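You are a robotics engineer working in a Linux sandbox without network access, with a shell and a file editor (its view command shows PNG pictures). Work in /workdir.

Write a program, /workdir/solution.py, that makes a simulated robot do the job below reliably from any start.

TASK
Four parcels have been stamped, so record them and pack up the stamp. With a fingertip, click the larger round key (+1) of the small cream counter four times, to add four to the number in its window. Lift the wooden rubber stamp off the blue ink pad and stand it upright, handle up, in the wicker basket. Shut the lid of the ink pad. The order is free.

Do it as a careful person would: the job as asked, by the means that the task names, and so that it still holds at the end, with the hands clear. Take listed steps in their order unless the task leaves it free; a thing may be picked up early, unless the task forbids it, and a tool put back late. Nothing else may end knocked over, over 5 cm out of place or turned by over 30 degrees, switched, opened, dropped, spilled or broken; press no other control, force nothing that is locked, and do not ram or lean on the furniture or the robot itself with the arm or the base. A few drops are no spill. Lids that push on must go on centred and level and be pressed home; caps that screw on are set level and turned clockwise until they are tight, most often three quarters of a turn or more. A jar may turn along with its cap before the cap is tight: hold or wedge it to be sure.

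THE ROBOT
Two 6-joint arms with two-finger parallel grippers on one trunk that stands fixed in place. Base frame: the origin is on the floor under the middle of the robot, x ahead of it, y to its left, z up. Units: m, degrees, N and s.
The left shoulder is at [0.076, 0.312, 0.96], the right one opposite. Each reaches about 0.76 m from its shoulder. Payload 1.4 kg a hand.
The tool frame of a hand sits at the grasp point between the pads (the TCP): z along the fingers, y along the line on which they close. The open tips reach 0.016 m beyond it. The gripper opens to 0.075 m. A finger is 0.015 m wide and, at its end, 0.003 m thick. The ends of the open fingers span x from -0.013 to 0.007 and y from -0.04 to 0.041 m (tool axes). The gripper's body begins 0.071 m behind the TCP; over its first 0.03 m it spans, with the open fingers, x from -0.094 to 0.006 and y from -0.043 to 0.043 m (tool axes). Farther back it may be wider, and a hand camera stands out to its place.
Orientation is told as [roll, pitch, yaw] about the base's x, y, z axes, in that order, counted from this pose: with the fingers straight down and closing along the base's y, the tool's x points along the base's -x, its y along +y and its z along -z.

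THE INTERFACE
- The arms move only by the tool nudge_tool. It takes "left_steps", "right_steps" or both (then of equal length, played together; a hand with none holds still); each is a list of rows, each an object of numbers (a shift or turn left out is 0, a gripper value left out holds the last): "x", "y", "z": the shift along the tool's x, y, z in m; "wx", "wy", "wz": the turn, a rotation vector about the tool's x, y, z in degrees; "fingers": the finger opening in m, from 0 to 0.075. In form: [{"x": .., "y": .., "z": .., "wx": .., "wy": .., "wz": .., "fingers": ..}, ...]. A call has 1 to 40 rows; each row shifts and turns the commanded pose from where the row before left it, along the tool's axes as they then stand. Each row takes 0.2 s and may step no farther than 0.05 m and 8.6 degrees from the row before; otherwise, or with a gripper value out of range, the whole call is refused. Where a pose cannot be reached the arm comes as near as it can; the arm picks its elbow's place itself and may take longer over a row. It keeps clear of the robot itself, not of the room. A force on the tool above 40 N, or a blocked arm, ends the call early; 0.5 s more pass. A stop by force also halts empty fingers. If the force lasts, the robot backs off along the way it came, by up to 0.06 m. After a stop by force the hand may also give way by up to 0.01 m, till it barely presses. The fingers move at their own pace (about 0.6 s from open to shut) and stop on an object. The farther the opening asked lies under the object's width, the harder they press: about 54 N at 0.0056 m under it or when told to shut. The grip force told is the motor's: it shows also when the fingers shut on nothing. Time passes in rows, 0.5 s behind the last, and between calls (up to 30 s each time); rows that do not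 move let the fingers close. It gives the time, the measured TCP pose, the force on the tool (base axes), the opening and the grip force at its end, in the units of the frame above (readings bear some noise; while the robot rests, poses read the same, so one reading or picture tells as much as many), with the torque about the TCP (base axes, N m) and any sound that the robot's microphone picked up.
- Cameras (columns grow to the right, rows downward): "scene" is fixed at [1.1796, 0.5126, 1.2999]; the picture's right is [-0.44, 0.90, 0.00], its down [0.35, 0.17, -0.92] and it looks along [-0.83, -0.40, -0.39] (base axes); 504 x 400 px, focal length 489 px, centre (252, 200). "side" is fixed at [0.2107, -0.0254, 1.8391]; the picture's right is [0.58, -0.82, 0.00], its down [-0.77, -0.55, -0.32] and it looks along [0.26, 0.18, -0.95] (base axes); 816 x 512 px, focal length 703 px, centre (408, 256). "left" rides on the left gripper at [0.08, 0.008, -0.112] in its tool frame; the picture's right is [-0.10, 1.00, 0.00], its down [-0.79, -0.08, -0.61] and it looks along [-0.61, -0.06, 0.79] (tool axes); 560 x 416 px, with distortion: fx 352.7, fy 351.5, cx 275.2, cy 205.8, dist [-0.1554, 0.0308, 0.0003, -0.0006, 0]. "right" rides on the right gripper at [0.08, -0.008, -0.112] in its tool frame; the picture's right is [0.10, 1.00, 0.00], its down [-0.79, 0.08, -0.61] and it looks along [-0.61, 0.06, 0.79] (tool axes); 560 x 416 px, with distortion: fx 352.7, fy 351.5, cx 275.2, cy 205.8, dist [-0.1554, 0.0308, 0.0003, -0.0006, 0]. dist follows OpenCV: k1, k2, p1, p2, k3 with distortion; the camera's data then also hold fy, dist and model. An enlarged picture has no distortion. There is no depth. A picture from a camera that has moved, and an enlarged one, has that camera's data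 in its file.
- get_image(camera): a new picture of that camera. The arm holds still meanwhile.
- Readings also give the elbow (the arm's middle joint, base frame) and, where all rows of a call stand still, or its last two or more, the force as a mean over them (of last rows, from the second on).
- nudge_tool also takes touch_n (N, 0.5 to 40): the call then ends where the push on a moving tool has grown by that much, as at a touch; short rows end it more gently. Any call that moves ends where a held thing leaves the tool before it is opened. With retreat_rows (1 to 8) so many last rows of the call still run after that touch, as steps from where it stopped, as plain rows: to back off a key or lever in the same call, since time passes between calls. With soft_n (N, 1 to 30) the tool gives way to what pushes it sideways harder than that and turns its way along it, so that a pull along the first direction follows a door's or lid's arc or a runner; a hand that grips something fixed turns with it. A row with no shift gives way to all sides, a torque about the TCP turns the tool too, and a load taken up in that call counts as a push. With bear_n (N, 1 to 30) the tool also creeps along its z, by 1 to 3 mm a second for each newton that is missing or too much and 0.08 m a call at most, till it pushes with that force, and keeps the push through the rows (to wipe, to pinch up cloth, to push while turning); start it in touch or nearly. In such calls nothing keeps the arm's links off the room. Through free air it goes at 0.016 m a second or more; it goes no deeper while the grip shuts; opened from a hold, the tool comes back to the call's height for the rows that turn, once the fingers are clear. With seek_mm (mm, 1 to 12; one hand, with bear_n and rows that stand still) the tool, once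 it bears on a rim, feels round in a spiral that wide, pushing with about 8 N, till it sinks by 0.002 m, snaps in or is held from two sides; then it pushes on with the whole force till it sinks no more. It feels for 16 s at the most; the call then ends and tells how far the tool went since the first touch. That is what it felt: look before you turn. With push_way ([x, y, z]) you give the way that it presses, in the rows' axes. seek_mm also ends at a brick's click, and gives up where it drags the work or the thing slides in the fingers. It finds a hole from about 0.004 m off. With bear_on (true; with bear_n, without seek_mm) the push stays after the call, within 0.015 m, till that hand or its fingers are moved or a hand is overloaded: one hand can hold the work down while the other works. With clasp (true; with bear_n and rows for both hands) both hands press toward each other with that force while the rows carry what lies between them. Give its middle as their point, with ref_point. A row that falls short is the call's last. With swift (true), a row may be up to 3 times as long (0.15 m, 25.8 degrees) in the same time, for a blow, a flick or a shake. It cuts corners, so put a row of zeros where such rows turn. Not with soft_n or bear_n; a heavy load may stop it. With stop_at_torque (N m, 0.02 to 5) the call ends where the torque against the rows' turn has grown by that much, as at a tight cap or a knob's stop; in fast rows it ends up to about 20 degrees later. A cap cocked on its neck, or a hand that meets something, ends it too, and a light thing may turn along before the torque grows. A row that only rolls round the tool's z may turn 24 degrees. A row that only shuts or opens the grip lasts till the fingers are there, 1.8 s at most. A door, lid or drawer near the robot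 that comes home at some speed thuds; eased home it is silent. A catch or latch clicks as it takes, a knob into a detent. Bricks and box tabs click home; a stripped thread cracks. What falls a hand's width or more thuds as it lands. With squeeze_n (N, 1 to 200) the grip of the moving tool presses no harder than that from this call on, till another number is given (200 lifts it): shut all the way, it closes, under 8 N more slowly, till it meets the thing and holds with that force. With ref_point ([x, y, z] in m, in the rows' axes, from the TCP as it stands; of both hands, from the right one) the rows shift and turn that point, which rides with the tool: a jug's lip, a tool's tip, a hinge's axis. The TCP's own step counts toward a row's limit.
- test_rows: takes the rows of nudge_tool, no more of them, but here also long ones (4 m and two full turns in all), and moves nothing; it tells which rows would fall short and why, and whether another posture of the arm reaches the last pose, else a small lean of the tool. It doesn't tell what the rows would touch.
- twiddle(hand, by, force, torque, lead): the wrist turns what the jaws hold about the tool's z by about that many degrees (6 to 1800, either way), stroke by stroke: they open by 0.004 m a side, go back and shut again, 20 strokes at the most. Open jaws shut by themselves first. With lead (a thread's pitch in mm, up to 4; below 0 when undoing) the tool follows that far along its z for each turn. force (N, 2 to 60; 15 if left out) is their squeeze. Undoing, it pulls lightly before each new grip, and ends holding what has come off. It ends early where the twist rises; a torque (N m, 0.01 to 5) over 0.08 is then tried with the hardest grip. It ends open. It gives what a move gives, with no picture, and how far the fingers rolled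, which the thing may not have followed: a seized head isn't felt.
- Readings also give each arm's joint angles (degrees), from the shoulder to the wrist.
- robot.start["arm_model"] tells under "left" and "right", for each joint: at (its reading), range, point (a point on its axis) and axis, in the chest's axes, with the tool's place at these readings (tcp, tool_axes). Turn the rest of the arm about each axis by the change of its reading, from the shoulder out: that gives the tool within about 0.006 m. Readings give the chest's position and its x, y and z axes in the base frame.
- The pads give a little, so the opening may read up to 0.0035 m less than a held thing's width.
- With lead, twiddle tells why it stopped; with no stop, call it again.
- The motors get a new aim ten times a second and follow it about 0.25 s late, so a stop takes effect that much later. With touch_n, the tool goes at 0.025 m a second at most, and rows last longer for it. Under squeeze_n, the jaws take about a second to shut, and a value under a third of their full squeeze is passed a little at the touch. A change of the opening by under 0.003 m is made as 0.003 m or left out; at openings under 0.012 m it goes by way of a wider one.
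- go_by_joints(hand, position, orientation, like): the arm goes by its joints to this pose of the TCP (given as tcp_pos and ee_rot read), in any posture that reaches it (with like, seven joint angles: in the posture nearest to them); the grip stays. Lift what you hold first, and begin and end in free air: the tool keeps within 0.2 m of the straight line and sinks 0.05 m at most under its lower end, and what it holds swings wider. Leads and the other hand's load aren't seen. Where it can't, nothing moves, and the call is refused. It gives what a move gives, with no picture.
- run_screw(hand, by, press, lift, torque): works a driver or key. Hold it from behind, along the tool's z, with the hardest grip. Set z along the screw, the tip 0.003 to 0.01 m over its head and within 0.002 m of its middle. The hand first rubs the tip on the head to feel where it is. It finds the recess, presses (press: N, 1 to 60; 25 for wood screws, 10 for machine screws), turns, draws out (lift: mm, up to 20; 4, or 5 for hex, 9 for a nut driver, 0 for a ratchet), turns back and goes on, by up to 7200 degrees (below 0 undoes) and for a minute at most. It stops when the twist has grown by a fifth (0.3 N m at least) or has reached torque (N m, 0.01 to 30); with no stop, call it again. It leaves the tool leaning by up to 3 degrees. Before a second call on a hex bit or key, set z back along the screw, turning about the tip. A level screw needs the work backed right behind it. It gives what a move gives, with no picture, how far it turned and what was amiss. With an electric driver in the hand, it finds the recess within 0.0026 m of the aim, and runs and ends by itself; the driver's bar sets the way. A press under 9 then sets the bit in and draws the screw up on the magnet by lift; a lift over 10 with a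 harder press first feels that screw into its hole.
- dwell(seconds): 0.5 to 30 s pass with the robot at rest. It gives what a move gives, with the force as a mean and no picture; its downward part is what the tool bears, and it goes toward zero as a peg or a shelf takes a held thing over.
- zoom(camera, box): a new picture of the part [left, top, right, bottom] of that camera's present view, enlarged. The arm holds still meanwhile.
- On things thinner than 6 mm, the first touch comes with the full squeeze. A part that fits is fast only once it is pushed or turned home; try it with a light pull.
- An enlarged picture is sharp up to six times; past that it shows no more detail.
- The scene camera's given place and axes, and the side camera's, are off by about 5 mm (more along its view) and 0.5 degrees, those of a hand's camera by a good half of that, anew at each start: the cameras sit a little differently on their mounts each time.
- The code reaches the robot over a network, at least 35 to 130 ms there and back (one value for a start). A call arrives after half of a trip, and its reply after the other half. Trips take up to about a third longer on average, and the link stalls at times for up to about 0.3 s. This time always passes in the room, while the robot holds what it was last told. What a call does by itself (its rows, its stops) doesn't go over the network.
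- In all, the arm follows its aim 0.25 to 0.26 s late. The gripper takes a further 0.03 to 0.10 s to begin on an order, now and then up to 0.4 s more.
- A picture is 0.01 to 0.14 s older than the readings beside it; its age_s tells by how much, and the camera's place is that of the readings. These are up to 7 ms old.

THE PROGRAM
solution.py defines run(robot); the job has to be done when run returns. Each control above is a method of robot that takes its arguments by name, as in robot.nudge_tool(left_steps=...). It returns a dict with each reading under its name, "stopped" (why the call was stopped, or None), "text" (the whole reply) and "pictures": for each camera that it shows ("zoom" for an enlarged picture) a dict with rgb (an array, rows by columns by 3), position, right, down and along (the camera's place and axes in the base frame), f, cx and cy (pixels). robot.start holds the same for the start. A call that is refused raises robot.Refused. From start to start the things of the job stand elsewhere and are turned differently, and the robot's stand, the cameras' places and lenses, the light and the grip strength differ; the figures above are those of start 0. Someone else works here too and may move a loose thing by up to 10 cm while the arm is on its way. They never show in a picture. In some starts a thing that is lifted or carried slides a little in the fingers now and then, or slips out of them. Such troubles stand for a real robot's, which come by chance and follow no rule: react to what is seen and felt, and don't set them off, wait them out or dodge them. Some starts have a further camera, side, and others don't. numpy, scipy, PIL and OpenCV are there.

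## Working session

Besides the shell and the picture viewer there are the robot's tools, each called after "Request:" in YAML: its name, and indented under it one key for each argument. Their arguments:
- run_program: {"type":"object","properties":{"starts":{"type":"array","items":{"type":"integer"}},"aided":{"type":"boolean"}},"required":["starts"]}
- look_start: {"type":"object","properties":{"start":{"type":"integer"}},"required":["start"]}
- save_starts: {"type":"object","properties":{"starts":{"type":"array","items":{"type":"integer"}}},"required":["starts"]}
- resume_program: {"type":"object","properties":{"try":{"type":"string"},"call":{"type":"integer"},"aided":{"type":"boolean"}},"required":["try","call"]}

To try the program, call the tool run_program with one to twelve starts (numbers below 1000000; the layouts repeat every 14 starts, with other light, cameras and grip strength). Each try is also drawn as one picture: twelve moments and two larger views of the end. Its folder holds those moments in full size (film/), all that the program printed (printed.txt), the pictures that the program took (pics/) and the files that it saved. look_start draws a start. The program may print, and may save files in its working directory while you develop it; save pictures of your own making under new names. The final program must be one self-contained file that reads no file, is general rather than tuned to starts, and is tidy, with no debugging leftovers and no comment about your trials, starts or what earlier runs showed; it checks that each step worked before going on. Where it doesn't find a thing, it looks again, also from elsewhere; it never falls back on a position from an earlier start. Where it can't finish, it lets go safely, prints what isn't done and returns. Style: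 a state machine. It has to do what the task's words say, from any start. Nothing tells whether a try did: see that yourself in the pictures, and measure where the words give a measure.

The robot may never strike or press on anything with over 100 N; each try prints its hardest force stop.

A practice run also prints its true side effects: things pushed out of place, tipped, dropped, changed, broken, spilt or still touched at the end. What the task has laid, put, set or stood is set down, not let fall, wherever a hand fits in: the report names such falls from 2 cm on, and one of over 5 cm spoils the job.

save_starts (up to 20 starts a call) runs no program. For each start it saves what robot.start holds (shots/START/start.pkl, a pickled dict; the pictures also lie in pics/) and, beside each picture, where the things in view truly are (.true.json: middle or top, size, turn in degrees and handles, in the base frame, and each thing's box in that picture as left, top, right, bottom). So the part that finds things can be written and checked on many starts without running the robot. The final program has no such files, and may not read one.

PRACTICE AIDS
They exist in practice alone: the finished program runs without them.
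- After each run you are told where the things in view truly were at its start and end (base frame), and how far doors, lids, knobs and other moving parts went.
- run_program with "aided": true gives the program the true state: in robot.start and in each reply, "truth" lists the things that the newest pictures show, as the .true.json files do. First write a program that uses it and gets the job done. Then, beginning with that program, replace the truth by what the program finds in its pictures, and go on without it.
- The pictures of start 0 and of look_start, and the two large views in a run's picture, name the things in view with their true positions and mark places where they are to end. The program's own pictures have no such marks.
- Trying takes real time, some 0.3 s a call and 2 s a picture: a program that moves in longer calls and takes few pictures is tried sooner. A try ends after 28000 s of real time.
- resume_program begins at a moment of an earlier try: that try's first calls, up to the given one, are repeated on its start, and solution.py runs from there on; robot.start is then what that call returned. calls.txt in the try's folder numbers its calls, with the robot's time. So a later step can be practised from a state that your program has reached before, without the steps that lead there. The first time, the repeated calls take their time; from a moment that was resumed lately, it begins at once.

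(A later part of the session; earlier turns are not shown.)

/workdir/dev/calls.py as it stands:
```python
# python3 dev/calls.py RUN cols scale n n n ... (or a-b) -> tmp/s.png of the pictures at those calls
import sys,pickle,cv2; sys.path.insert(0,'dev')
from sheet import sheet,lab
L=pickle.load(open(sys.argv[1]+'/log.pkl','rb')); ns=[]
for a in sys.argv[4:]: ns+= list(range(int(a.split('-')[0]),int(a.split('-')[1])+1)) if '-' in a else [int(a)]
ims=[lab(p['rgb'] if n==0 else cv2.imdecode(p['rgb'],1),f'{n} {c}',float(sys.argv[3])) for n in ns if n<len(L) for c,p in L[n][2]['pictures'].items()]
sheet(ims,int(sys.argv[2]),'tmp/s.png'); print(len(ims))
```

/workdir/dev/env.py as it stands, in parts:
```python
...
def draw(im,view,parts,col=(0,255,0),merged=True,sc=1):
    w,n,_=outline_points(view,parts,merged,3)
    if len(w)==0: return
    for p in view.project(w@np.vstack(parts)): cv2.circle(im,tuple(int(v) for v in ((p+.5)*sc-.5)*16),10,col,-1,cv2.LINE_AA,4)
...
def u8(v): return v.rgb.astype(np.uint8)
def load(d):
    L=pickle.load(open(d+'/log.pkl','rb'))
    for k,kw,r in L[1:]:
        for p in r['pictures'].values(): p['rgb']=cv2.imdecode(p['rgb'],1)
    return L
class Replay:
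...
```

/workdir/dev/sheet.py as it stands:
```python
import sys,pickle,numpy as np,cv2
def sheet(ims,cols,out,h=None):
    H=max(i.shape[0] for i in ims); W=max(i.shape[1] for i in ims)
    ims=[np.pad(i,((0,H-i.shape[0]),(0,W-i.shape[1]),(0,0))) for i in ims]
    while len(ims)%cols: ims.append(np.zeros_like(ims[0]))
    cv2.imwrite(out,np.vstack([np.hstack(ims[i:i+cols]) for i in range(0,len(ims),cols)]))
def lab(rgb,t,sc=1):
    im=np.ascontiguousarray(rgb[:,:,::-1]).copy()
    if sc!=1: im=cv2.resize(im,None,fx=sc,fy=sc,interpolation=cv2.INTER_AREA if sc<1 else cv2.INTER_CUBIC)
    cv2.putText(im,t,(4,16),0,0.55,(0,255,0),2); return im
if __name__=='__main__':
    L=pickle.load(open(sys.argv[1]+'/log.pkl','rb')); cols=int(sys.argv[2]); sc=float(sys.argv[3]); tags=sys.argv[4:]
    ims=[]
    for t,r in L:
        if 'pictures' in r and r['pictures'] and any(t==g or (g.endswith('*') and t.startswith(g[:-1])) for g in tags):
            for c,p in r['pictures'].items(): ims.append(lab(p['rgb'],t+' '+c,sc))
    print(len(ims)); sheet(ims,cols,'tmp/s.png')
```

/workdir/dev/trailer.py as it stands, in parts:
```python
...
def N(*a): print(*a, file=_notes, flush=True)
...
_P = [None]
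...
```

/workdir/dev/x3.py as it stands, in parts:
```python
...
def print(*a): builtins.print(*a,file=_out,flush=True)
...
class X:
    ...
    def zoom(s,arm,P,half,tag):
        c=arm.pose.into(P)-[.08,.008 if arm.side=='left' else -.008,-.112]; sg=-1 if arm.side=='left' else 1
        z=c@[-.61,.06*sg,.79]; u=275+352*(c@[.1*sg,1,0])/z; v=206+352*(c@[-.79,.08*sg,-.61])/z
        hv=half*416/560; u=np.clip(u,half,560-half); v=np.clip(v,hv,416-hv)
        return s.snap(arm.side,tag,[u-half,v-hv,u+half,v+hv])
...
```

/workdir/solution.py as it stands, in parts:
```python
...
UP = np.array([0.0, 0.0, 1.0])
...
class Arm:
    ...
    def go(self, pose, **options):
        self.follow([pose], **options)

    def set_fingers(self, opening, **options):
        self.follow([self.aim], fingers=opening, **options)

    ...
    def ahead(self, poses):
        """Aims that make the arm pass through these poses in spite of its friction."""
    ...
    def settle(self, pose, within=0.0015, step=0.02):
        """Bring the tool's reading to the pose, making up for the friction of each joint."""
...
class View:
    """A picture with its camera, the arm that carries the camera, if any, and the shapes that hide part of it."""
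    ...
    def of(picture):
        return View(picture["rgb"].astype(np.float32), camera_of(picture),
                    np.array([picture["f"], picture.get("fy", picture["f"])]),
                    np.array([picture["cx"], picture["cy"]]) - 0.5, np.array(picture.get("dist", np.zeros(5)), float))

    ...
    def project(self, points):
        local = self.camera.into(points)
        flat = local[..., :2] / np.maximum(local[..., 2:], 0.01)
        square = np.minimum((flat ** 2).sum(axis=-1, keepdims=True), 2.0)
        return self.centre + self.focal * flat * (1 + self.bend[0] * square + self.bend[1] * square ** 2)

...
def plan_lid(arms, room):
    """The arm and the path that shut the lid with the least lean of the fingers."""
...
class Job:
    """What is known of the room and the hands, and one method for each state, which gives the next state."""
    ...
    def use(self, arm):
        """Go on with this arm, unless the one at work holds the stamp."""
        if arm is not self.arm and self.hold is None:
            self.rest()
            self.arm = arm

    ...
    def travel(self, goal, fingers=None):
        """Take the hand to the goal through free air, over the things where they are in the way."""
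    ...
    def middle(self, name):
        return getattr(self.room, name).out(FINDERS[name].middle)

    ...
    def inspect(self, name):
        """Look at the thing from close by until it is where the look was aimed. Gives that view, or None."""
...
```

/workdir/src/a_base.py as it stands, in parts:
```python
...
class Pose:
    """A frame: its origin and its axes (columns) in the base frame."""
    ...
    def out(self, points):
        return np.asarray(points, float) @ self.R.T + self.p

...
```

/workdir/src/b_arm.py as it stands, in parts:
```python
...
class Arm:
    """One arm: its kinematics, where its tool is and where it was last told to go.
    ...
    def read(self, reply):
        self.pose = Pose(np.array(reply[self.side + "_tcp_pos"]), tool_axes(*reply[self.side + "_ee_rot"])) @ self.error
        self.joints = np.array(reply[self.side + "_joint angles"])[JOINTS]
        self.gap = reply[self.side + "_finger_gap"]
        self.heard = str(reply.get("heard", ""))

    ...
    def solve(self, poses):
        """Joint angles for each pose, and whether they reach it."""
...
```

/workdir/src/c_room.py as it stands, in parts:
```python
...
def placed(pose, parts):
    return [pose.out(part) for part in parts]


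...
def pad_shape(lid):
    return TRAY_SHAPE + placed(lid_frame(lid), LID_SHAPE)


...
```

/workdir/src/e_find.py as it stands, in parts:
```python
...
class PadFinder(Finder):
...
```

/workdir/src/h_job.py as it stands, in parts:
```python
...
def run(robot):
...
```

```bash
cd /workdir && python3 - <<'E'
exec(open('dev/env.py').read())
ims=[]
for d,ns in (('runs/020_start207',(41,44,50)),('runs/020_start206',(34,37,43,49,56))):
    L=load(d)
    for n in ns:
        for c,p in L[n][2]['pictures'].items(): ims.append(lab(p['rgb'],f'{d[-3:]} {n}',.7))
sheet(ims,4,'tmp/s.png')
L=load('runs/020_start207')
for n in range(41,49):
    r=L[n][2]; print(n,L[n][0],len(L[n][1].get('left_steps',[])),r.get('left_tcp_pos'),r.get('left_ee_rot'),r.get('left_contact_force'))
E
ls runs/020_start207/film
```

```text
41 get_image 0 None None None
42 nudge_tool 1 [0.4938, 0.0764, 0.9442] [0.0, -17.5, -27.6] [-3.7, 2.0, -0.7]
43 nudge_tool 6 [0.5847, 0.0558, 0.8966] [-1.0, -32.0, -25.1] [-8.8, 3.0, -1.7]
44 get_image 0 None None None
45 nudge_tool 4 [0.6053, 0.0464, 0.8639] [-0.9, -31.7, -25.5] [-7.9, 2.6, 0.4]
46 nudge_tool 1 [0.6094, 0.0464, 0.8584] [-0.9, -32.1, -25.4] [-1.3, 0.2, 1.2]
47 nudge_tool 27 [0.5246, 0.0556, 0.811] [0.2, -36.1, -25.6] [-0.4, 0.3, 0.7]
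48 nudge_tool 3 [0.5074, 0.0621, 0.8521] [-0.5, -31.8, -25.5] [-4.4, 2.6, -2.6]
00_0s.png
01_26s.png
02_61s.png
03_94s.png
04_120s.png
05_152s.png
06_202s.png
07_248s.png
08_300s.png
09_369s.png
10_491s.png
11_558s.png
```

View /workdir/tmp/s.png

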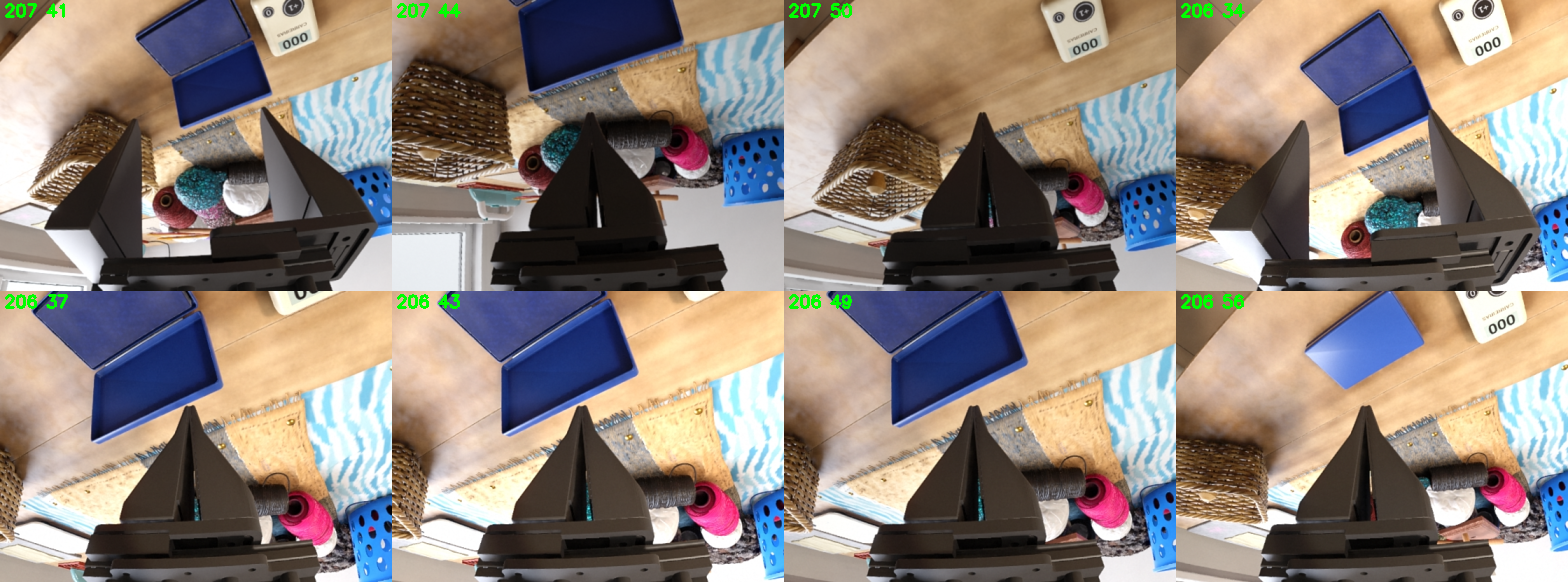

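```bash
cd /workdir && cat > dev/lid_mode.py <<'E'

def _T():
    T = _P[0].T; return 'lid %.0f pad %s' % (T['lid of the ink pad']['now'], (np.array(T['lid of the ink pad']['centre']) * 1000).round().tolist()) + ' %s %s' % (T['ink pad']['centre'], T['ink pad'].get('tilt'))
def shut_lid(self):
    room = self.room
    arm, path = plan_lid(sorted(self.arms, key=lambda arm: arm is not self.arm), room)
    if arm is not self.arm:
        self.use(arm); self.inspect("pad"); arm, path = plan_lid([arm], room)
    arm.set_fingers(0.0, squeeze_n=20)
    self.travel(path[0]); N('LID', arm.side, _T())
    arm.settle(path[1], within=0.003, step=0.012); N('LID', _T(), arm.pose.p * 1000)
    v = View.of(self.robot.start['pictures']['scene']); c = v.project(self.middle('pad') + 0.02 * UP)
    box = [int(c[0] - 63), int(c[1] - 50), int(c[0] + 63), int(c[1] + 50)]
    for aim, want in zip(arm.ahead(path[2:]), path[2:]):
        arm.go(aim, step=0.007); f = _LOG[-1][2][arm.side + '_contact_force']; self.robot.zoom(camera='scene', box=box)
        N('LID', _P[0].n, _T(), 'miss', (arm.pose.p - want.p) * 1000, f)
    raise SystemExit
Job.shut_lid = shut_lid
_run0 = _run
def _run(robot):
    try: _run0(robot)
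    except SystemExit: pass
E
cat src/*.py dev/trailer.py dev/lid_mode.py > solution.py
```

```text
(no output)
```

Request:
run_program:
  starts: [207]
  aided: true

```text
start 207: the program ran to its end; ended at 92 s after 71 calls; force stops 0; side effects: ink pad lid is still touched; picture: runs/021_start207/film.png
truly, at the start (base frame, m): row key of the counter middle [0.542, 0.158, 0.8], slid to -0.0 (shut 0.0, open 0.002); rubber stamp middle [0.53, 0.053, 0.831], turned -90.0 degrees; work basket top [0.628, -0.212, 0.788], turned -80.0 degrees; lid of the ink pad middle [0.581, 0.053, 0.822], turned to 105.1 degrees (shut 0.0, open 180.0); ink pad middle [0.53, 0.053, 0.786], turned -90.0 degrees; zero key of the counter middle [0.536, 0.134, 0.8], slid to -0.0 (shut 0.0, open 0.002); work basket middle [0.628, -0.212, 0.83], turned -80.0 degrees; row counter middle [0.56, 0.15, 0.79], turned -90.0 degrees
truly, at the end (base frame, m): row key of the counter middle [0.542, 0.158, 0.8], slid to -0.0 (shut 0.0, open 0.002); rubber stamp middle [0.627, -0.214, 0.827], turned -104.0 degrees; work basket top [0.628, -0.212, 0.788], turned -80.0 degrees; lid of the ink pad middle [0.526, 0.056, 0.796], turned to 2.6 degrees (shut 0.0, open 180.0); ink pad middle [0.526, 0.056, 0.786], turned -89.0 degrees; zero key of the counter middle [0.536, 0.134, 0.8], slid to -0.0 (shut 0.0, open 0.002); row counter middle [0.56, 0.15, 0.79], turned -90.0 degrees; work basket middle [0.628, -0.212, 0.83], turned -80.0 degrees; slack turn of waxed cord middle [0.836, 0.055, 0.798]; spool of waxed cord middle [0.845, 0.006, 0.815], turned 153.0 degrees; ball of ladder ribbon middle [0.813, -0.096, 0.833], turned 75.0 degrees; wrapped ball of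 striped viscose middle [0.906, -0.036, 0.835], turned 73.0 degrees; ball of ladder ribbon middle [0.893, -0.127, 0.832], turned 80.0 degrees
truly, parts that move: row key of the counter slides from 0 (shut) to 2 (open) mm: -0 at the start, -0 to -0 on the way, -0 at the end; lid of the ink pad turns from 0 (shut) to 180 (open) degrees: 105.1 at the start, 2.6 to 106 on the way, 2.6 at the end; zero key of the counter slides from 0 (shut) to 2 (open) mm: -0 at the start, -0 to -0 on the way, -0 at the end
```

```bash
cd /workdir && grep "^LID" runs/021_start207/notes.txt; n=$(grep "^LID [0-9]" runs/021_start207/notes.txt | head -1 | cut -d' ' -f2); python3 dev/calls.py runs/021_start207 4 0.7 $n-99
```

```text
LID left lid 105 pad [581.0, 53.0, 822.0] [0.53, 0.053, 0.786] 0
LID lid 105 pad [581.0, 53.0, 822.0] [0.53, 0.053, 0.786] 0 [612.7  44.7 863.8]
LID 51 lid 106 pad [580.0, 54.0, 822.0] [0.529, 0.054, 0.786] 0 miss [11.7 -5.6 14.2] [11.5, -5.5, 1.8]
LID 53 lid 100 pad [574.0, 56.0, 824.0] [0.526, 0.056, 0.786] 0 miss [ 4.9 -0.3  0.5] [13.7, -6.3, 1.2]
LID 55 lid 89 pad [567.0, 56.0, 825.0] [0.526, 0.056, 0.786] 0 miss [ 4.2 -0.4  1.3] [12.4, -5.2, 0.0]
LID 57 lid 74 pad [558.0, 56.0, 825.0] [0.526, 0.056, 0.786] 0 miss [ 1.6 -0.1 -1.5] [8.0, -3.6, 0.1]
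LID 59 lid 63 pad [550.0, 56.0, 824.0] [0.526, 0.056, 0.786] 0 miss [-0.1  0.5 -2.8] [7.0, -3.6, 0.6]
LID 61 lid 52 pad [544.0, 56.0, 821.0] [0.526, 0.056, 0.786] 0 miss [ 0.5  0.4 -2.9] [3.5, -2.2, -0.7]
LID 63 lid 41 pad [538.0, 56.0, 817.0] [0.526, 0.056, 0.786] 0 miss [ 0.5  0.7 -2.5] [6.6, -2.0, -0.4]
LID 65 lid 29 pad [533.0, 56.0, 811.0] [0.526, 0.056, 0.786] 0 miss [-0.4  1.6 -3.3] [9.5, -4.3, -1.8]
LID 67 lid 19 pad [530.0, 56.0, 806.0] [0.526, 0.056, 0.786] 0 miss [ 0.1  1.1 -2.8] [5.9, -1.9, -1.5]
LID 69 lid 9 pad [527.0, 56.0, 800.0] [0.526, 0.056, 0.786] 0 miss [-0.5  0.4 -2.9] [2.6, -2.3, 0.3]
LID 71 lid 3 pad [526.0, 56.0, 796.0] [0.526, 0.056, 0.786] 0 miss [ 0.   0.4 -0.3] [-1.8, 1.3, 1.6]
11
```

View /workdir/tmp/s.png

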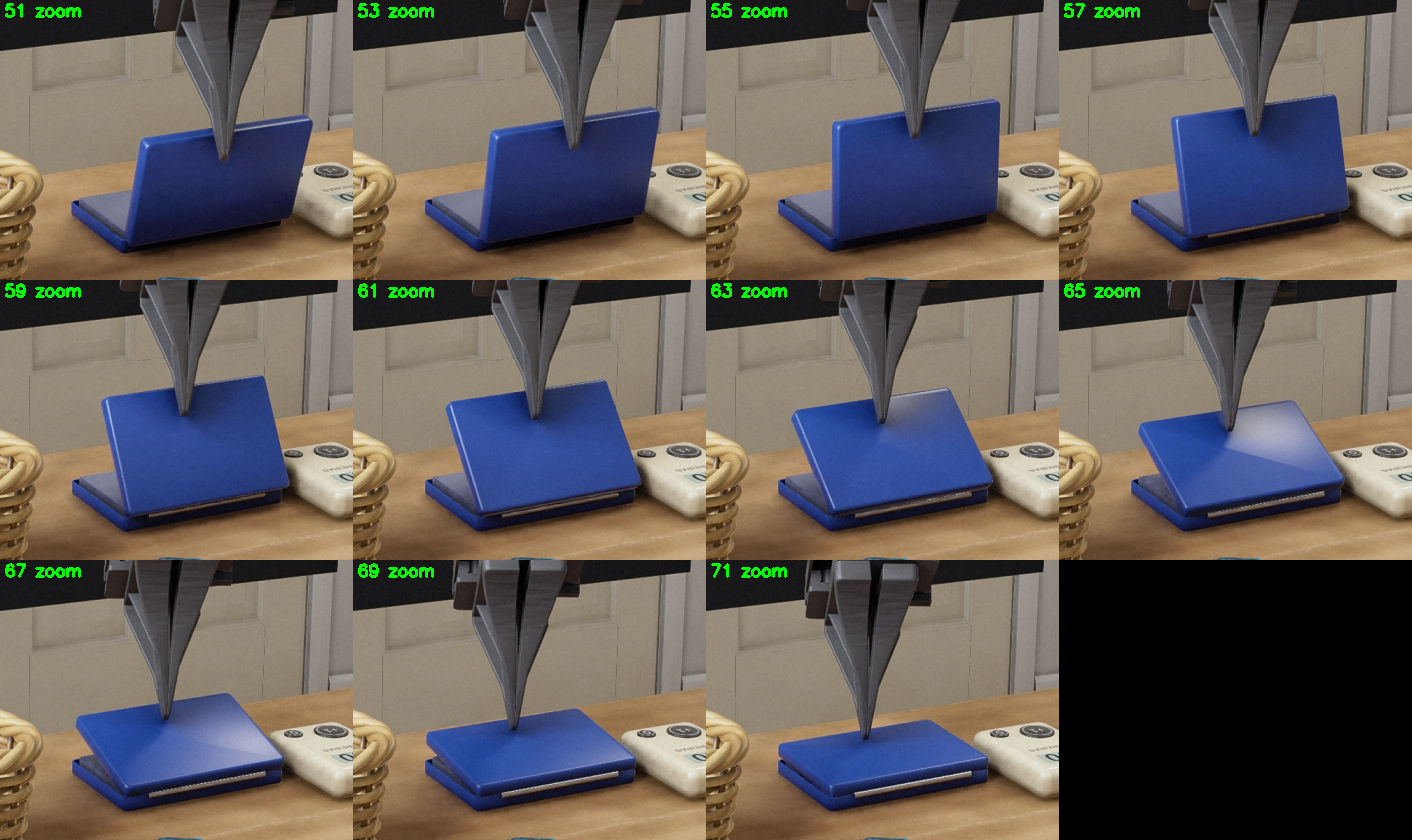

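```bash
cd /workdir && cat > dev/a3.py <<'E'
# python3 dev/a3.py RUN side first last : aims against readings
exec(open('dev/env.py').read())
L=pickle.load(open(sys.argv[1]+'/log.pkl','rb')); s=L[0][2]; side=sys.argv[2]; arm=Arm(Replay(L),side); aim=arm.pose
for i,(k,kw,r) in enumerate(L[1:],1):
    rows=kw.get(side+'_steps',[]); tr=[]
    for row in rows:
        aim=aim@Pose(np.array([row[c] for c in 'xyz']),Rotation.from_rotvec([row[c] for c in ('wx','wy','wz')],degrees=True).as_matrix()); tr.append(aim)
    if rows and int(sys.argv[3])<=i<=int(sys.argv[4]):
        arm.read(r); q=arm.solve([aim,arm.pose])[0]
        print(i,len(rows),'aim',(aim.p*1000).round(1),'pose',(arm.pose.p*1000).round(1),'joint lead',(q[0]-q[1]).round(2),'q',arm.joints[1:4])
        if '-r' in sys.argv and len(rows)>8: print('    ',' '.join('%.0f,%.0f'%(a.p[0]*1000,a.p[2]*1000) for a in tr))
E
python3 dev/a3.py runs/021_start207 left 40 60; python3 dev/a3.py runs/020_start207 left 42 48 -r; sed -n '/CHECK_LID/,/SHUT_LID/p' runs/021_start207/notes.txt | cut -c1-150
```

```text
42 19 aim [495.8  74.7 943.5] pose [494.   77.3 945.1] joint lead [ 0.21  0.63 -0.71 -0.12  0.14  0.14] q [46.  47.6 69.1]
44 1 aim [495.8  74.7 943.5] pose [496.5  75.7 946.4] joint lead [ 0.17  0.23  0.23 -0.16  0.13  0.1 ] q [46.5 46.5 69.2]
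45 6 aim [588.1  56.1 892.9] pose [584.2  55.5 895.6] joint lead [-0.22  0.76 -0.68 -0.41 -0.12 -0.28] q [55.4 45.4 47.4]
46 4 aim [607.7  47.2 856. ] pose [606.2  45.4 864.8] joint lead [-0.22  1.6  -1.34  0.36 -0.12 -0.37] q [66.1 32.  49.8]
47 1 aim [612.2  46.7 852.1] pose [609.6  44.6 856.8] joint lead [-0.3   1.   -0.93  0.01 -0.14 -0.2 ] q [67.8 30.6 49.5]
48 1 aim [608.7  50.1 862.1] pose [606.9  47.3 855.1] joint lead [-0.29 -0.69 -0.06  0.24  0.16  0.26] q [67.2 31.8 49.6]
49 1 aim [613.2  46.6 869.9] pose [609.9  45.2 860.5] joint lead [-0.24 -1.52  1.34 -1.15  0.11  0.22] q [67.9 29.6 50.3]
50 3 aim [600.6  50.9 856.8] pose [611.1  45.  866.7] joint lead [-0.14  0.87 -0.85  3.58 -0.16  0.1 ] q [59.8 45.4 38.5]
52 3 aim [587.1  49.3 860.4] pose [591.6  50.7 856.9] joint lead [ 0.27 -0.66  0.24  0.93 -0.05  0.3 ] q [56.9 52.  37.9]
54 2 aim [574.   49.8 861.8] pose [578.   51.  859.2] joint lead [ 0.27 -0.68  0.54  0.45  0.04  0.3 ] q [52.9 58.7 35.3]
56 2 aim [561.   50.2 860.9] pose [562.3  51.7 855.6] joint lead [ 0.21 -0.71  0.17  0.24  0.1   0.26] q [49.6 65.5 32.5]
58 2 aim [548.3  50.6 857.6] pose [548.   52.6 851.1] joint lead [ 0.2  -0.83  0.25 -0.22  0.16  0.33] q [46.9 71.2 29.9]
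60 3 aim [537.   56.5 851.4] pose [537.   57.8 844.9] joint lead [ 0.12 -0.97  0.46 -0.28  0.04  0.12] q [44.4 77.  26.6]
42 1 aim [494.7  74.4 943.6] pose [493.8  76.4 944.2] joint lead [ 0.17  0.6  -0.92  0.31  0.09  0.29] q [45.7 48.5 68.3]
43 6 aim [588.6  56.8 892.5] pose [584.7  55.8 896.6] joint lead [-0.27  0.9  -0.68 -0.39 -0.21 -0.53] q [55.2 45.5 47.2]
45 4 aim [608.2  48.1 855.5] pose [605.3  46.4 863.9] joint lead [-0.27  1.31 -0.73 -0.41 -0.15 -0.4 ] q [66.2 31.9 50.2]
46 1 aim [612.   48.5 851.3] pose [609.4  46.4 858.4] joint lead [-0.31  0.96 -0.31 -0.55 -0.24 -0.48] q [67.4 30.9 49.6]
47 27 aim [506.   59.3 794.5] pose [524.6  55.6 811. ] joint lead [ 0.26  0.83  0.82  2.78 -0.97  0.53] q [42.6 90.4 10.9]
     607,854 601,856 597,858 592,859 588,860 581,861 574,861 568,861 561,861 555,859 549,857 545,855 541,853 537,851 533,848 529,846 525,842 522,839 519,835 516,831 514,826 512,821 510,816 508,809 506,803 506,799 506,795
48 3 aim [508.6  59.2 859.3] pose [507.4  62.1 852.1] joint lead [ 0.12 -0.33 -1.05  0.99 -0.27  0.13] q [37.8 86.7 23.8]
CHECK_LID call 40 t 58.5 cpu 9.3
  43 l pad sup 1.00 [534.8  53.9 780. ] yaw -2 lid 104.4 err [-0.3 -0.  -1.3] [-0.6 -2.9  0.2] 
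LID left lid 105 pad [581.0, 53.0, 822.0] [0.53, 0.053, 0.786] 0
LID lid 105 pad [581.0, 53.0, 822.0] [0.53, 0.053, 0.786] 0 [612.7  44.7 863.8]
LID 51 lid 106 pad [580.0, 54.0, 822.0] [0.529, 0.054, 0.786] 0 miss [11.7 -5.6 14.2] [11.5, -5.5, 1.8]
   TRUE lid of the ink pad [0.574, 0.056, 0.823] None None 100.1
   TRUE ink pad [0.526, 0.055, 0.786] -89.0 0 
LID 53 lid 100 pad [574.0, 56.0, 824.0] [0.526, 0.056, 0.786] 0 miss [ 4.9 -0.3  0.5] [13.7, -6.3, 1.2]
   TRUE lid of the ink pad [0.567, 0.056, 0.825] None None 88.9
LID 55 lid 89 pad [567.0, 56.0, 825.0] [0.526, 0.056, 0.786] 0 miss [ 4.2 -0.4  1.3] [12.4, -5.2, 0.0]
   TRUE lid of the ink pad [0.558, 0.056, 0.825] None None 74.5
LID 57 lid 74 pad [558.0, 56.0, 825.0] [0.526, 0.056, 0.786] 0 miss [ 1.6 -0.1 -1.5] [8.0, -3.6, 0.1]
   TRUE lid of the ink pad [0.55, 0.056, 0.824] None None 62.6
LID 59 lid 63 pad [550.0, 56.0, 824.0] [0.526, 0.056, 0.786] 0 miss [-0.1  0.5 -2.8] [7.0, -3.6, 0.6]
   TRUE lid of the ink pad [0.544, 0.056, 0.821] None None 51.5
LID 61 lid 52 pad [544.0, 56.0, 821.0] [0.526, 0.056, 0.786] 0 miss [ 0.5  0.4 -2.9] [3.5, -2.2, -0.7]
   TRUE lid of the ink pad [0.538, 0.056, 0.817] None None 40.6
LID 63 lid 41 pad [538.0, 56.0, 817.0] [0.526, 0.056, 0.786] 0 miss [ 0.5  0.7 -2.5] [6.6, -2.0, -0.4]
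   TRUE lid of the ink pad [0.533, 0.056, 0.811] None None 29.0
LID 65 lid 29 pad [533.0, 56.0, 811.0] [0.526, 0.056, 0.786] 0 miss [-0.4  1.6 -3.3] [9.5, -4.3, -1.8]
   TRUE lid of the ink pad [0.53, 0.056, 0.806] None None 19.5
LID 67 lid 19 pad [530.0, 56.0, 806.0] [0.526, 0.056, 0.786] 0 miss [ 0.1  1.1 -2.8] [5.9, -1.9, -1.5]
   TRUE lid of the ink pad [0.527, 0.056, 0.8] None None 9.4
LID 69 lid 9 pad [527.0, 56.0, 800.0] [0.526, 0.056, 0.786] 0 miss [-0.5  0.4 -2.9] [2.6, -2.3, 0.3]
   TRUE lid of the ink pad [0.526, 0.056, 0.796] None None 2.6
LID 71 lid 3 pad [526.0, 56.0, 796.0] [0.526, 0.056, 0.786] 0 miss [ 0.   0.4 -0.3] [-1.8, 1.3, 1.6]
END call 71 t 92.1 cpu 12.2
```

```bash
cd /workdir
cat > dev/l1.py <<'E'
exec(open('dev/env.py').read())
ims=[]
def one(d):
    L=load(d); rb=Replay(L); out=[]
    f0=PadFinder.fit; st=[None]
    def fit(s,*a,**k):
        r=f0(s,*a,**k)
        if st[0]=='in' and s.view.arm and s.view.arm.gap<.003 and s.view.arm.pose.p[2]<.92:
            im=u8(s.view).copy(); draw(im,s.view,placed(r.error@r.pose,pad_shape(r.lid))); draw(im,s.view,placed(s.room.pad,pad_shape(s.room.lid)),(255,0,0))
            out.append((f'{d[-3:]} {rb.n} sup {r.support:.2f} d {(r.pose.p-s.room.pad.p)*1000} lid {r.lid:.0f} lean {Rotation.from_matrix(r.error.R).as_rotvec(degrees=True)}',lab(im[:260],f'{d[-3:]} {rb.n}',.7)))
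        return r
    PadFinder.fit=fit; s0=Job.shut_lid
    def sl(s):
        st[0]='in'; r=s0(s); raise SystemExit
    Job.shut_lid=sl
    try: run(rb)
    except SystemExit: pass
    PadFinder.fit=f0; Job.shut_lid=s0
    return out
with Pool(2) as p: R=sum(p.map(one,sorted(glob.glob('runs/020_*'))),[])
for t,_ in R: print(t)
sheet([i for _,i in R],4,'tmp/s.png')
E
export OMP_NUM_THREADS=1 OPENBLAS_NUM_THREADS=1; python3 dev/l1.py
```

```text
SHUT_LID: the pad has moved
SHUT_LID: the pad has moved
200 41 sup 0.99 d [ 1.86 -1.7   0.  ] lid 106 lean [-0.06  0.16  0.  ]
201 38 sup 0.96 d [1.44 2.34 0.  ] lid 106 lean [-0.26 -0.81  0.  ]
202 36 sup 0.99 d [ 3.8  -1.27  0.  ] lid 105 lean [0.06 0.99 0.  ]
203 38 sup 0.98 d [ 3.23 -0.8   0.  ] lid 105 lean [0.67 0.93 0.  ]
204 41 sup 0.98 d [ 3.56 -3.08  0.  ] lid 105 lean [0.47 0.64 0.  ]
205 38 sup 0.99 d [ 8.09 -3.13  0.  ] lid 104 lean [0.5  1.33 0.  ]
206 37 sup 0.65 d [23.18  6.08  0.  ] lid 109 lean [-3.92  1.05  0.  ]
206 43 sup 0.49 d [13.64  7.21  0.  ] lid 104 lean [-4.92 -1.37  0.  ]
206 49 sup 0.99 d [11.05  1.76  0.  ] lid 105 lean [-0.9  -0.33  0.  ]
207 44 sup 0.95 d [3.01 4.23 0.  ] lid 106 lean [0.33 0.46 0.  ]
```

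View /workdir/tmp/s.png

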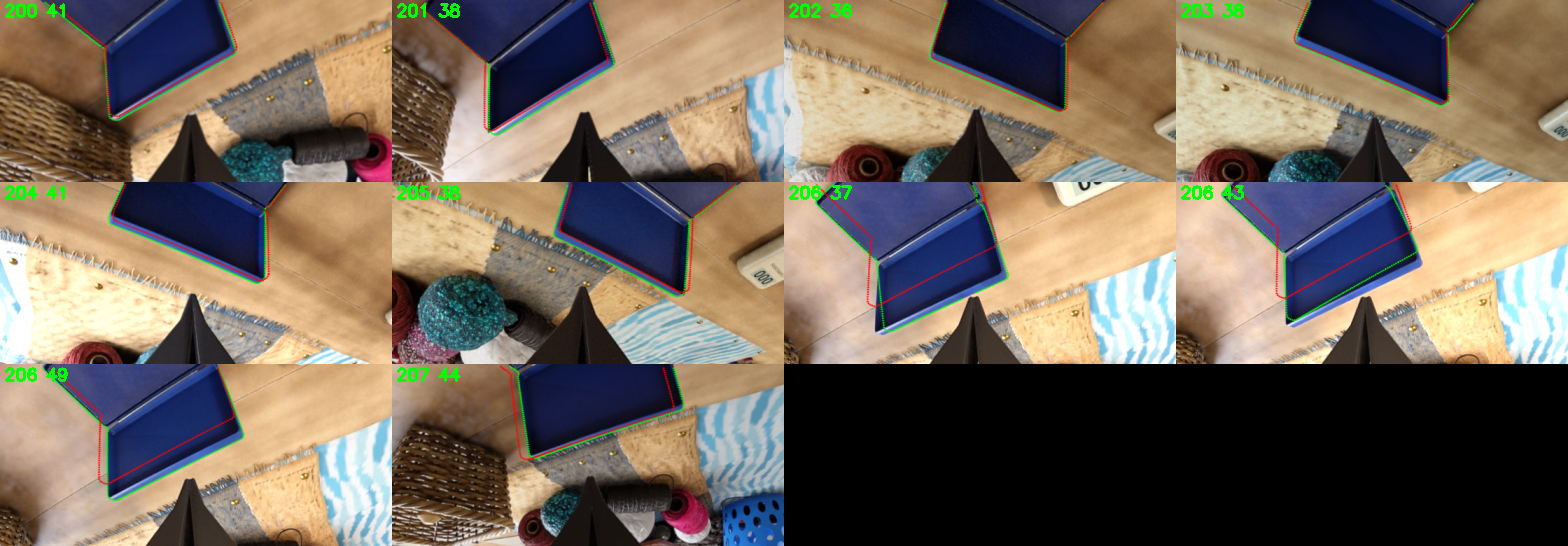

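```bash
cd /workdir && ls -la . src dev && wc -l src/*.py
```

```text
.:
total 108
drwxr-xr-x  9 agent agent  4096 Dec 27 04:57 .
drwxr-xr-x 22 root  root   4096 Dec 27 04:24 ..
drwxr-xr-x  2 agent agent  4096 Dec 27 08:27 dev
drwxr-xr-x  2 agent agent  4096 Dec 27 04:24 pics
drwxr-xr-x 67 agent agent  4096 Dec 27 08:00 runs
drwxr-xr-x 36 agent agent  4096 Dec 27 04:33 shots
-rw-r--r--  1 agent agent 67825 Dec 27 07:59 solution.py
drwxr-xr-x  2 agent agent  4096 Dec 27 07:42 src
drwxr-xr-x  3 agent agent  4096 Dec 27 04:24 start0
drwxr-xr-x  2 agent agent  4096 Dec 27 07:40 tmp

dev:
total 196
drwxr-xr-x 2 agent agent 4096 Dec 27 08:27 .
drwxr-xr-x 9 agent agent 4096 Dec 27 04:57 ..
-rw-r--r-- 1 agent agent  805 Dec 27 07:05 a1.py
-rw-r--r-- 1 agent agent  905 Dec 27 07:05 a2.py
-rw-r--r-- 1 agent agent  836 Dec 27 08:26 a3.py
-rw-r--r-- 1 agent agent 1012 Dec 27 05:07 b1.py
-rw-r--r-- 1 agent agent 1618 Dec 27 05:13 b2.py
-rwxr-xr-x 1 agent agent   75 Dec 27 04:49 brief.sh
-rw-r--r-- 1 agent agent 2187 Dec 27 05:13 bundle.py
-rw-r--r-- 1 agent agent 1276 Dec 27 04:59 c1.py
-rw-r--r-- 1 agent agent 1608 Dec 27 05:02 c2.py
-rw-r--r-- 1 agent agent  630 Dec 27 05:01 c3.py
-rw-r--r-- 1 agent agent 2213 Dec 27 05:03 c4.py
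-rw-r--r-- 1 agent agent 1522 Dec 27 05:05 c5.py
-rw-r--r-- 1 agent agent 1314 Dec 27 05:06 c6.py
-rw-r--r-- 1 agent agent  552 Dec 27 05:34 calls.py
-rw-r--r-- 1 agent agent  657 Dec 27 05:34 d1.py
-rw-r--r-- 1 agent agent  586 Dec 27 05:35 d2.py
-rw-r--r-- 1 agent agent  291 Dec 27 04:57 data.py
-rw-r--r-- 1 agent agent  158 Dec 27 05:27 digits_mode.py
-rw-r--r-- 1 agent agent 1426 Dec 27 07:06 drift_mode.py
-rw-r--r-- 1 agent agent 2726 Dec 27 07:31 env.py
-rw-r--r-- 1 agent agent 1347 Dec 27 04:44 f1.py
-rw-r--r-- 1 agent agent  904 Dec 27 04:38 g1.py
-rw-r--r-- 1 agent agent 1090 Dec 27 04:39 g2.py
-rw-r--r-- 1 agent agent 1265 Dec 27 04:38 geo.py
-rw-r--r-- 1 agent agent 2027 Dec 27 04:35 kin.py
-rw-r--r-- 1 agent agent  996 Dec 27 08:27 l1.py
-rw-r--r-- 1 agent agent 1184 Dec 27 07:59 lid_mode.py
-rw-r--r-- 1 agent agent  862 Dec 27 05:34 p1.py
-rw-r--r-- 1 agent agent  311 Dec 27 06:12 pr.py
-rw-r--r-- 1 agent agent 2492 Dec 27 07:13 press_mode.py
-rw-r--r-- 1 agent agent  889 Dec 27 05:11 s1.py
-rw-r--r-- 1 agent agent 1048 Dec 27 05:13 s2.py
-rw-r--r-- 1 agent agent 1643 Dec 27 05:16 s3.py
-rw-r--r-- 1 agent agent 1318 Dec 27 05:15 s4.py
-rw-r--r-- 1 agent agent  693 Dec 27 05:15 s5.py
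-rw-r--r-- 1 agent agent  888 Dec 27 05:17 s6.py
-rw-r--r-- 1 agent agent 1531 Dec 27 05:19 s7.py
-rw-r--r-- 1 agent agent 1019 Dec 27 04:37 sheet.py
-rw-r--r-- 1 agent agent 3740 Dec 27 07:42 trailer.py
-rw-r--r-- 1 agent agent  547 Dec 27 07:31 w1.py
-rw-r--r-- 1 agent agent 1410 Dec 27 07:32 w2.py
-rw-r--r-- 1 agent agent 1532 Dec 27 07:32 w3.py
-rw-r--r-- 1 agent agent 1413 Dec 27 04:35 x1.py
-rw-r--r-- 1 agent agent 3889 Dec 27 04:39 x2.py
-rw-r--r-- 1 agent agent 7548 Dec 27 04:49 x3.py
-rw-r--r-- 1 agent agent 3339 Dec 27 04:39 xlib.py

src:
total 84
drwxr-xr-x 2 agent agent  4096 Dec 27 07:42 .
drwxr-xr-x 9 agent agent  4096 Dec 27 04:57 ..
-rw-r--r-- 1 agent agent  3147 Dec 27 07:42 a_base.py
-rw-r--r-- 1 agent agent  8806 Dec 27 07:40 b_arm.py
-rw-r--r-- 1 agent agent  6840 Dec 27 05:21 c_room.py
-rw-r--r-- 1 agent agent 10060 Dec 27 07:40 d_view.py
-rw-r--r-- 1 agent agent  9576 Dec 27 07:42 e_find.py
-rw-r--r-- 1 agent agent  2318 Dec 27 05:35 f_read.py
-rw-r--r-- 1 agent agent  3887 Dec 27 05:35 g_plan.py
-rw-r--r-- 1 agent agent 18267 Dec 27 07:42 h_job.py
  108 src/a_base.py
  164 src/b_arm.py
  137 src/c_room.py
  211 src/d_view.py
  215 src/e_find.py
   36 src/f_read.py
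   78 src/g_plan.py
  419 src/h_job.py
 1368 total
```

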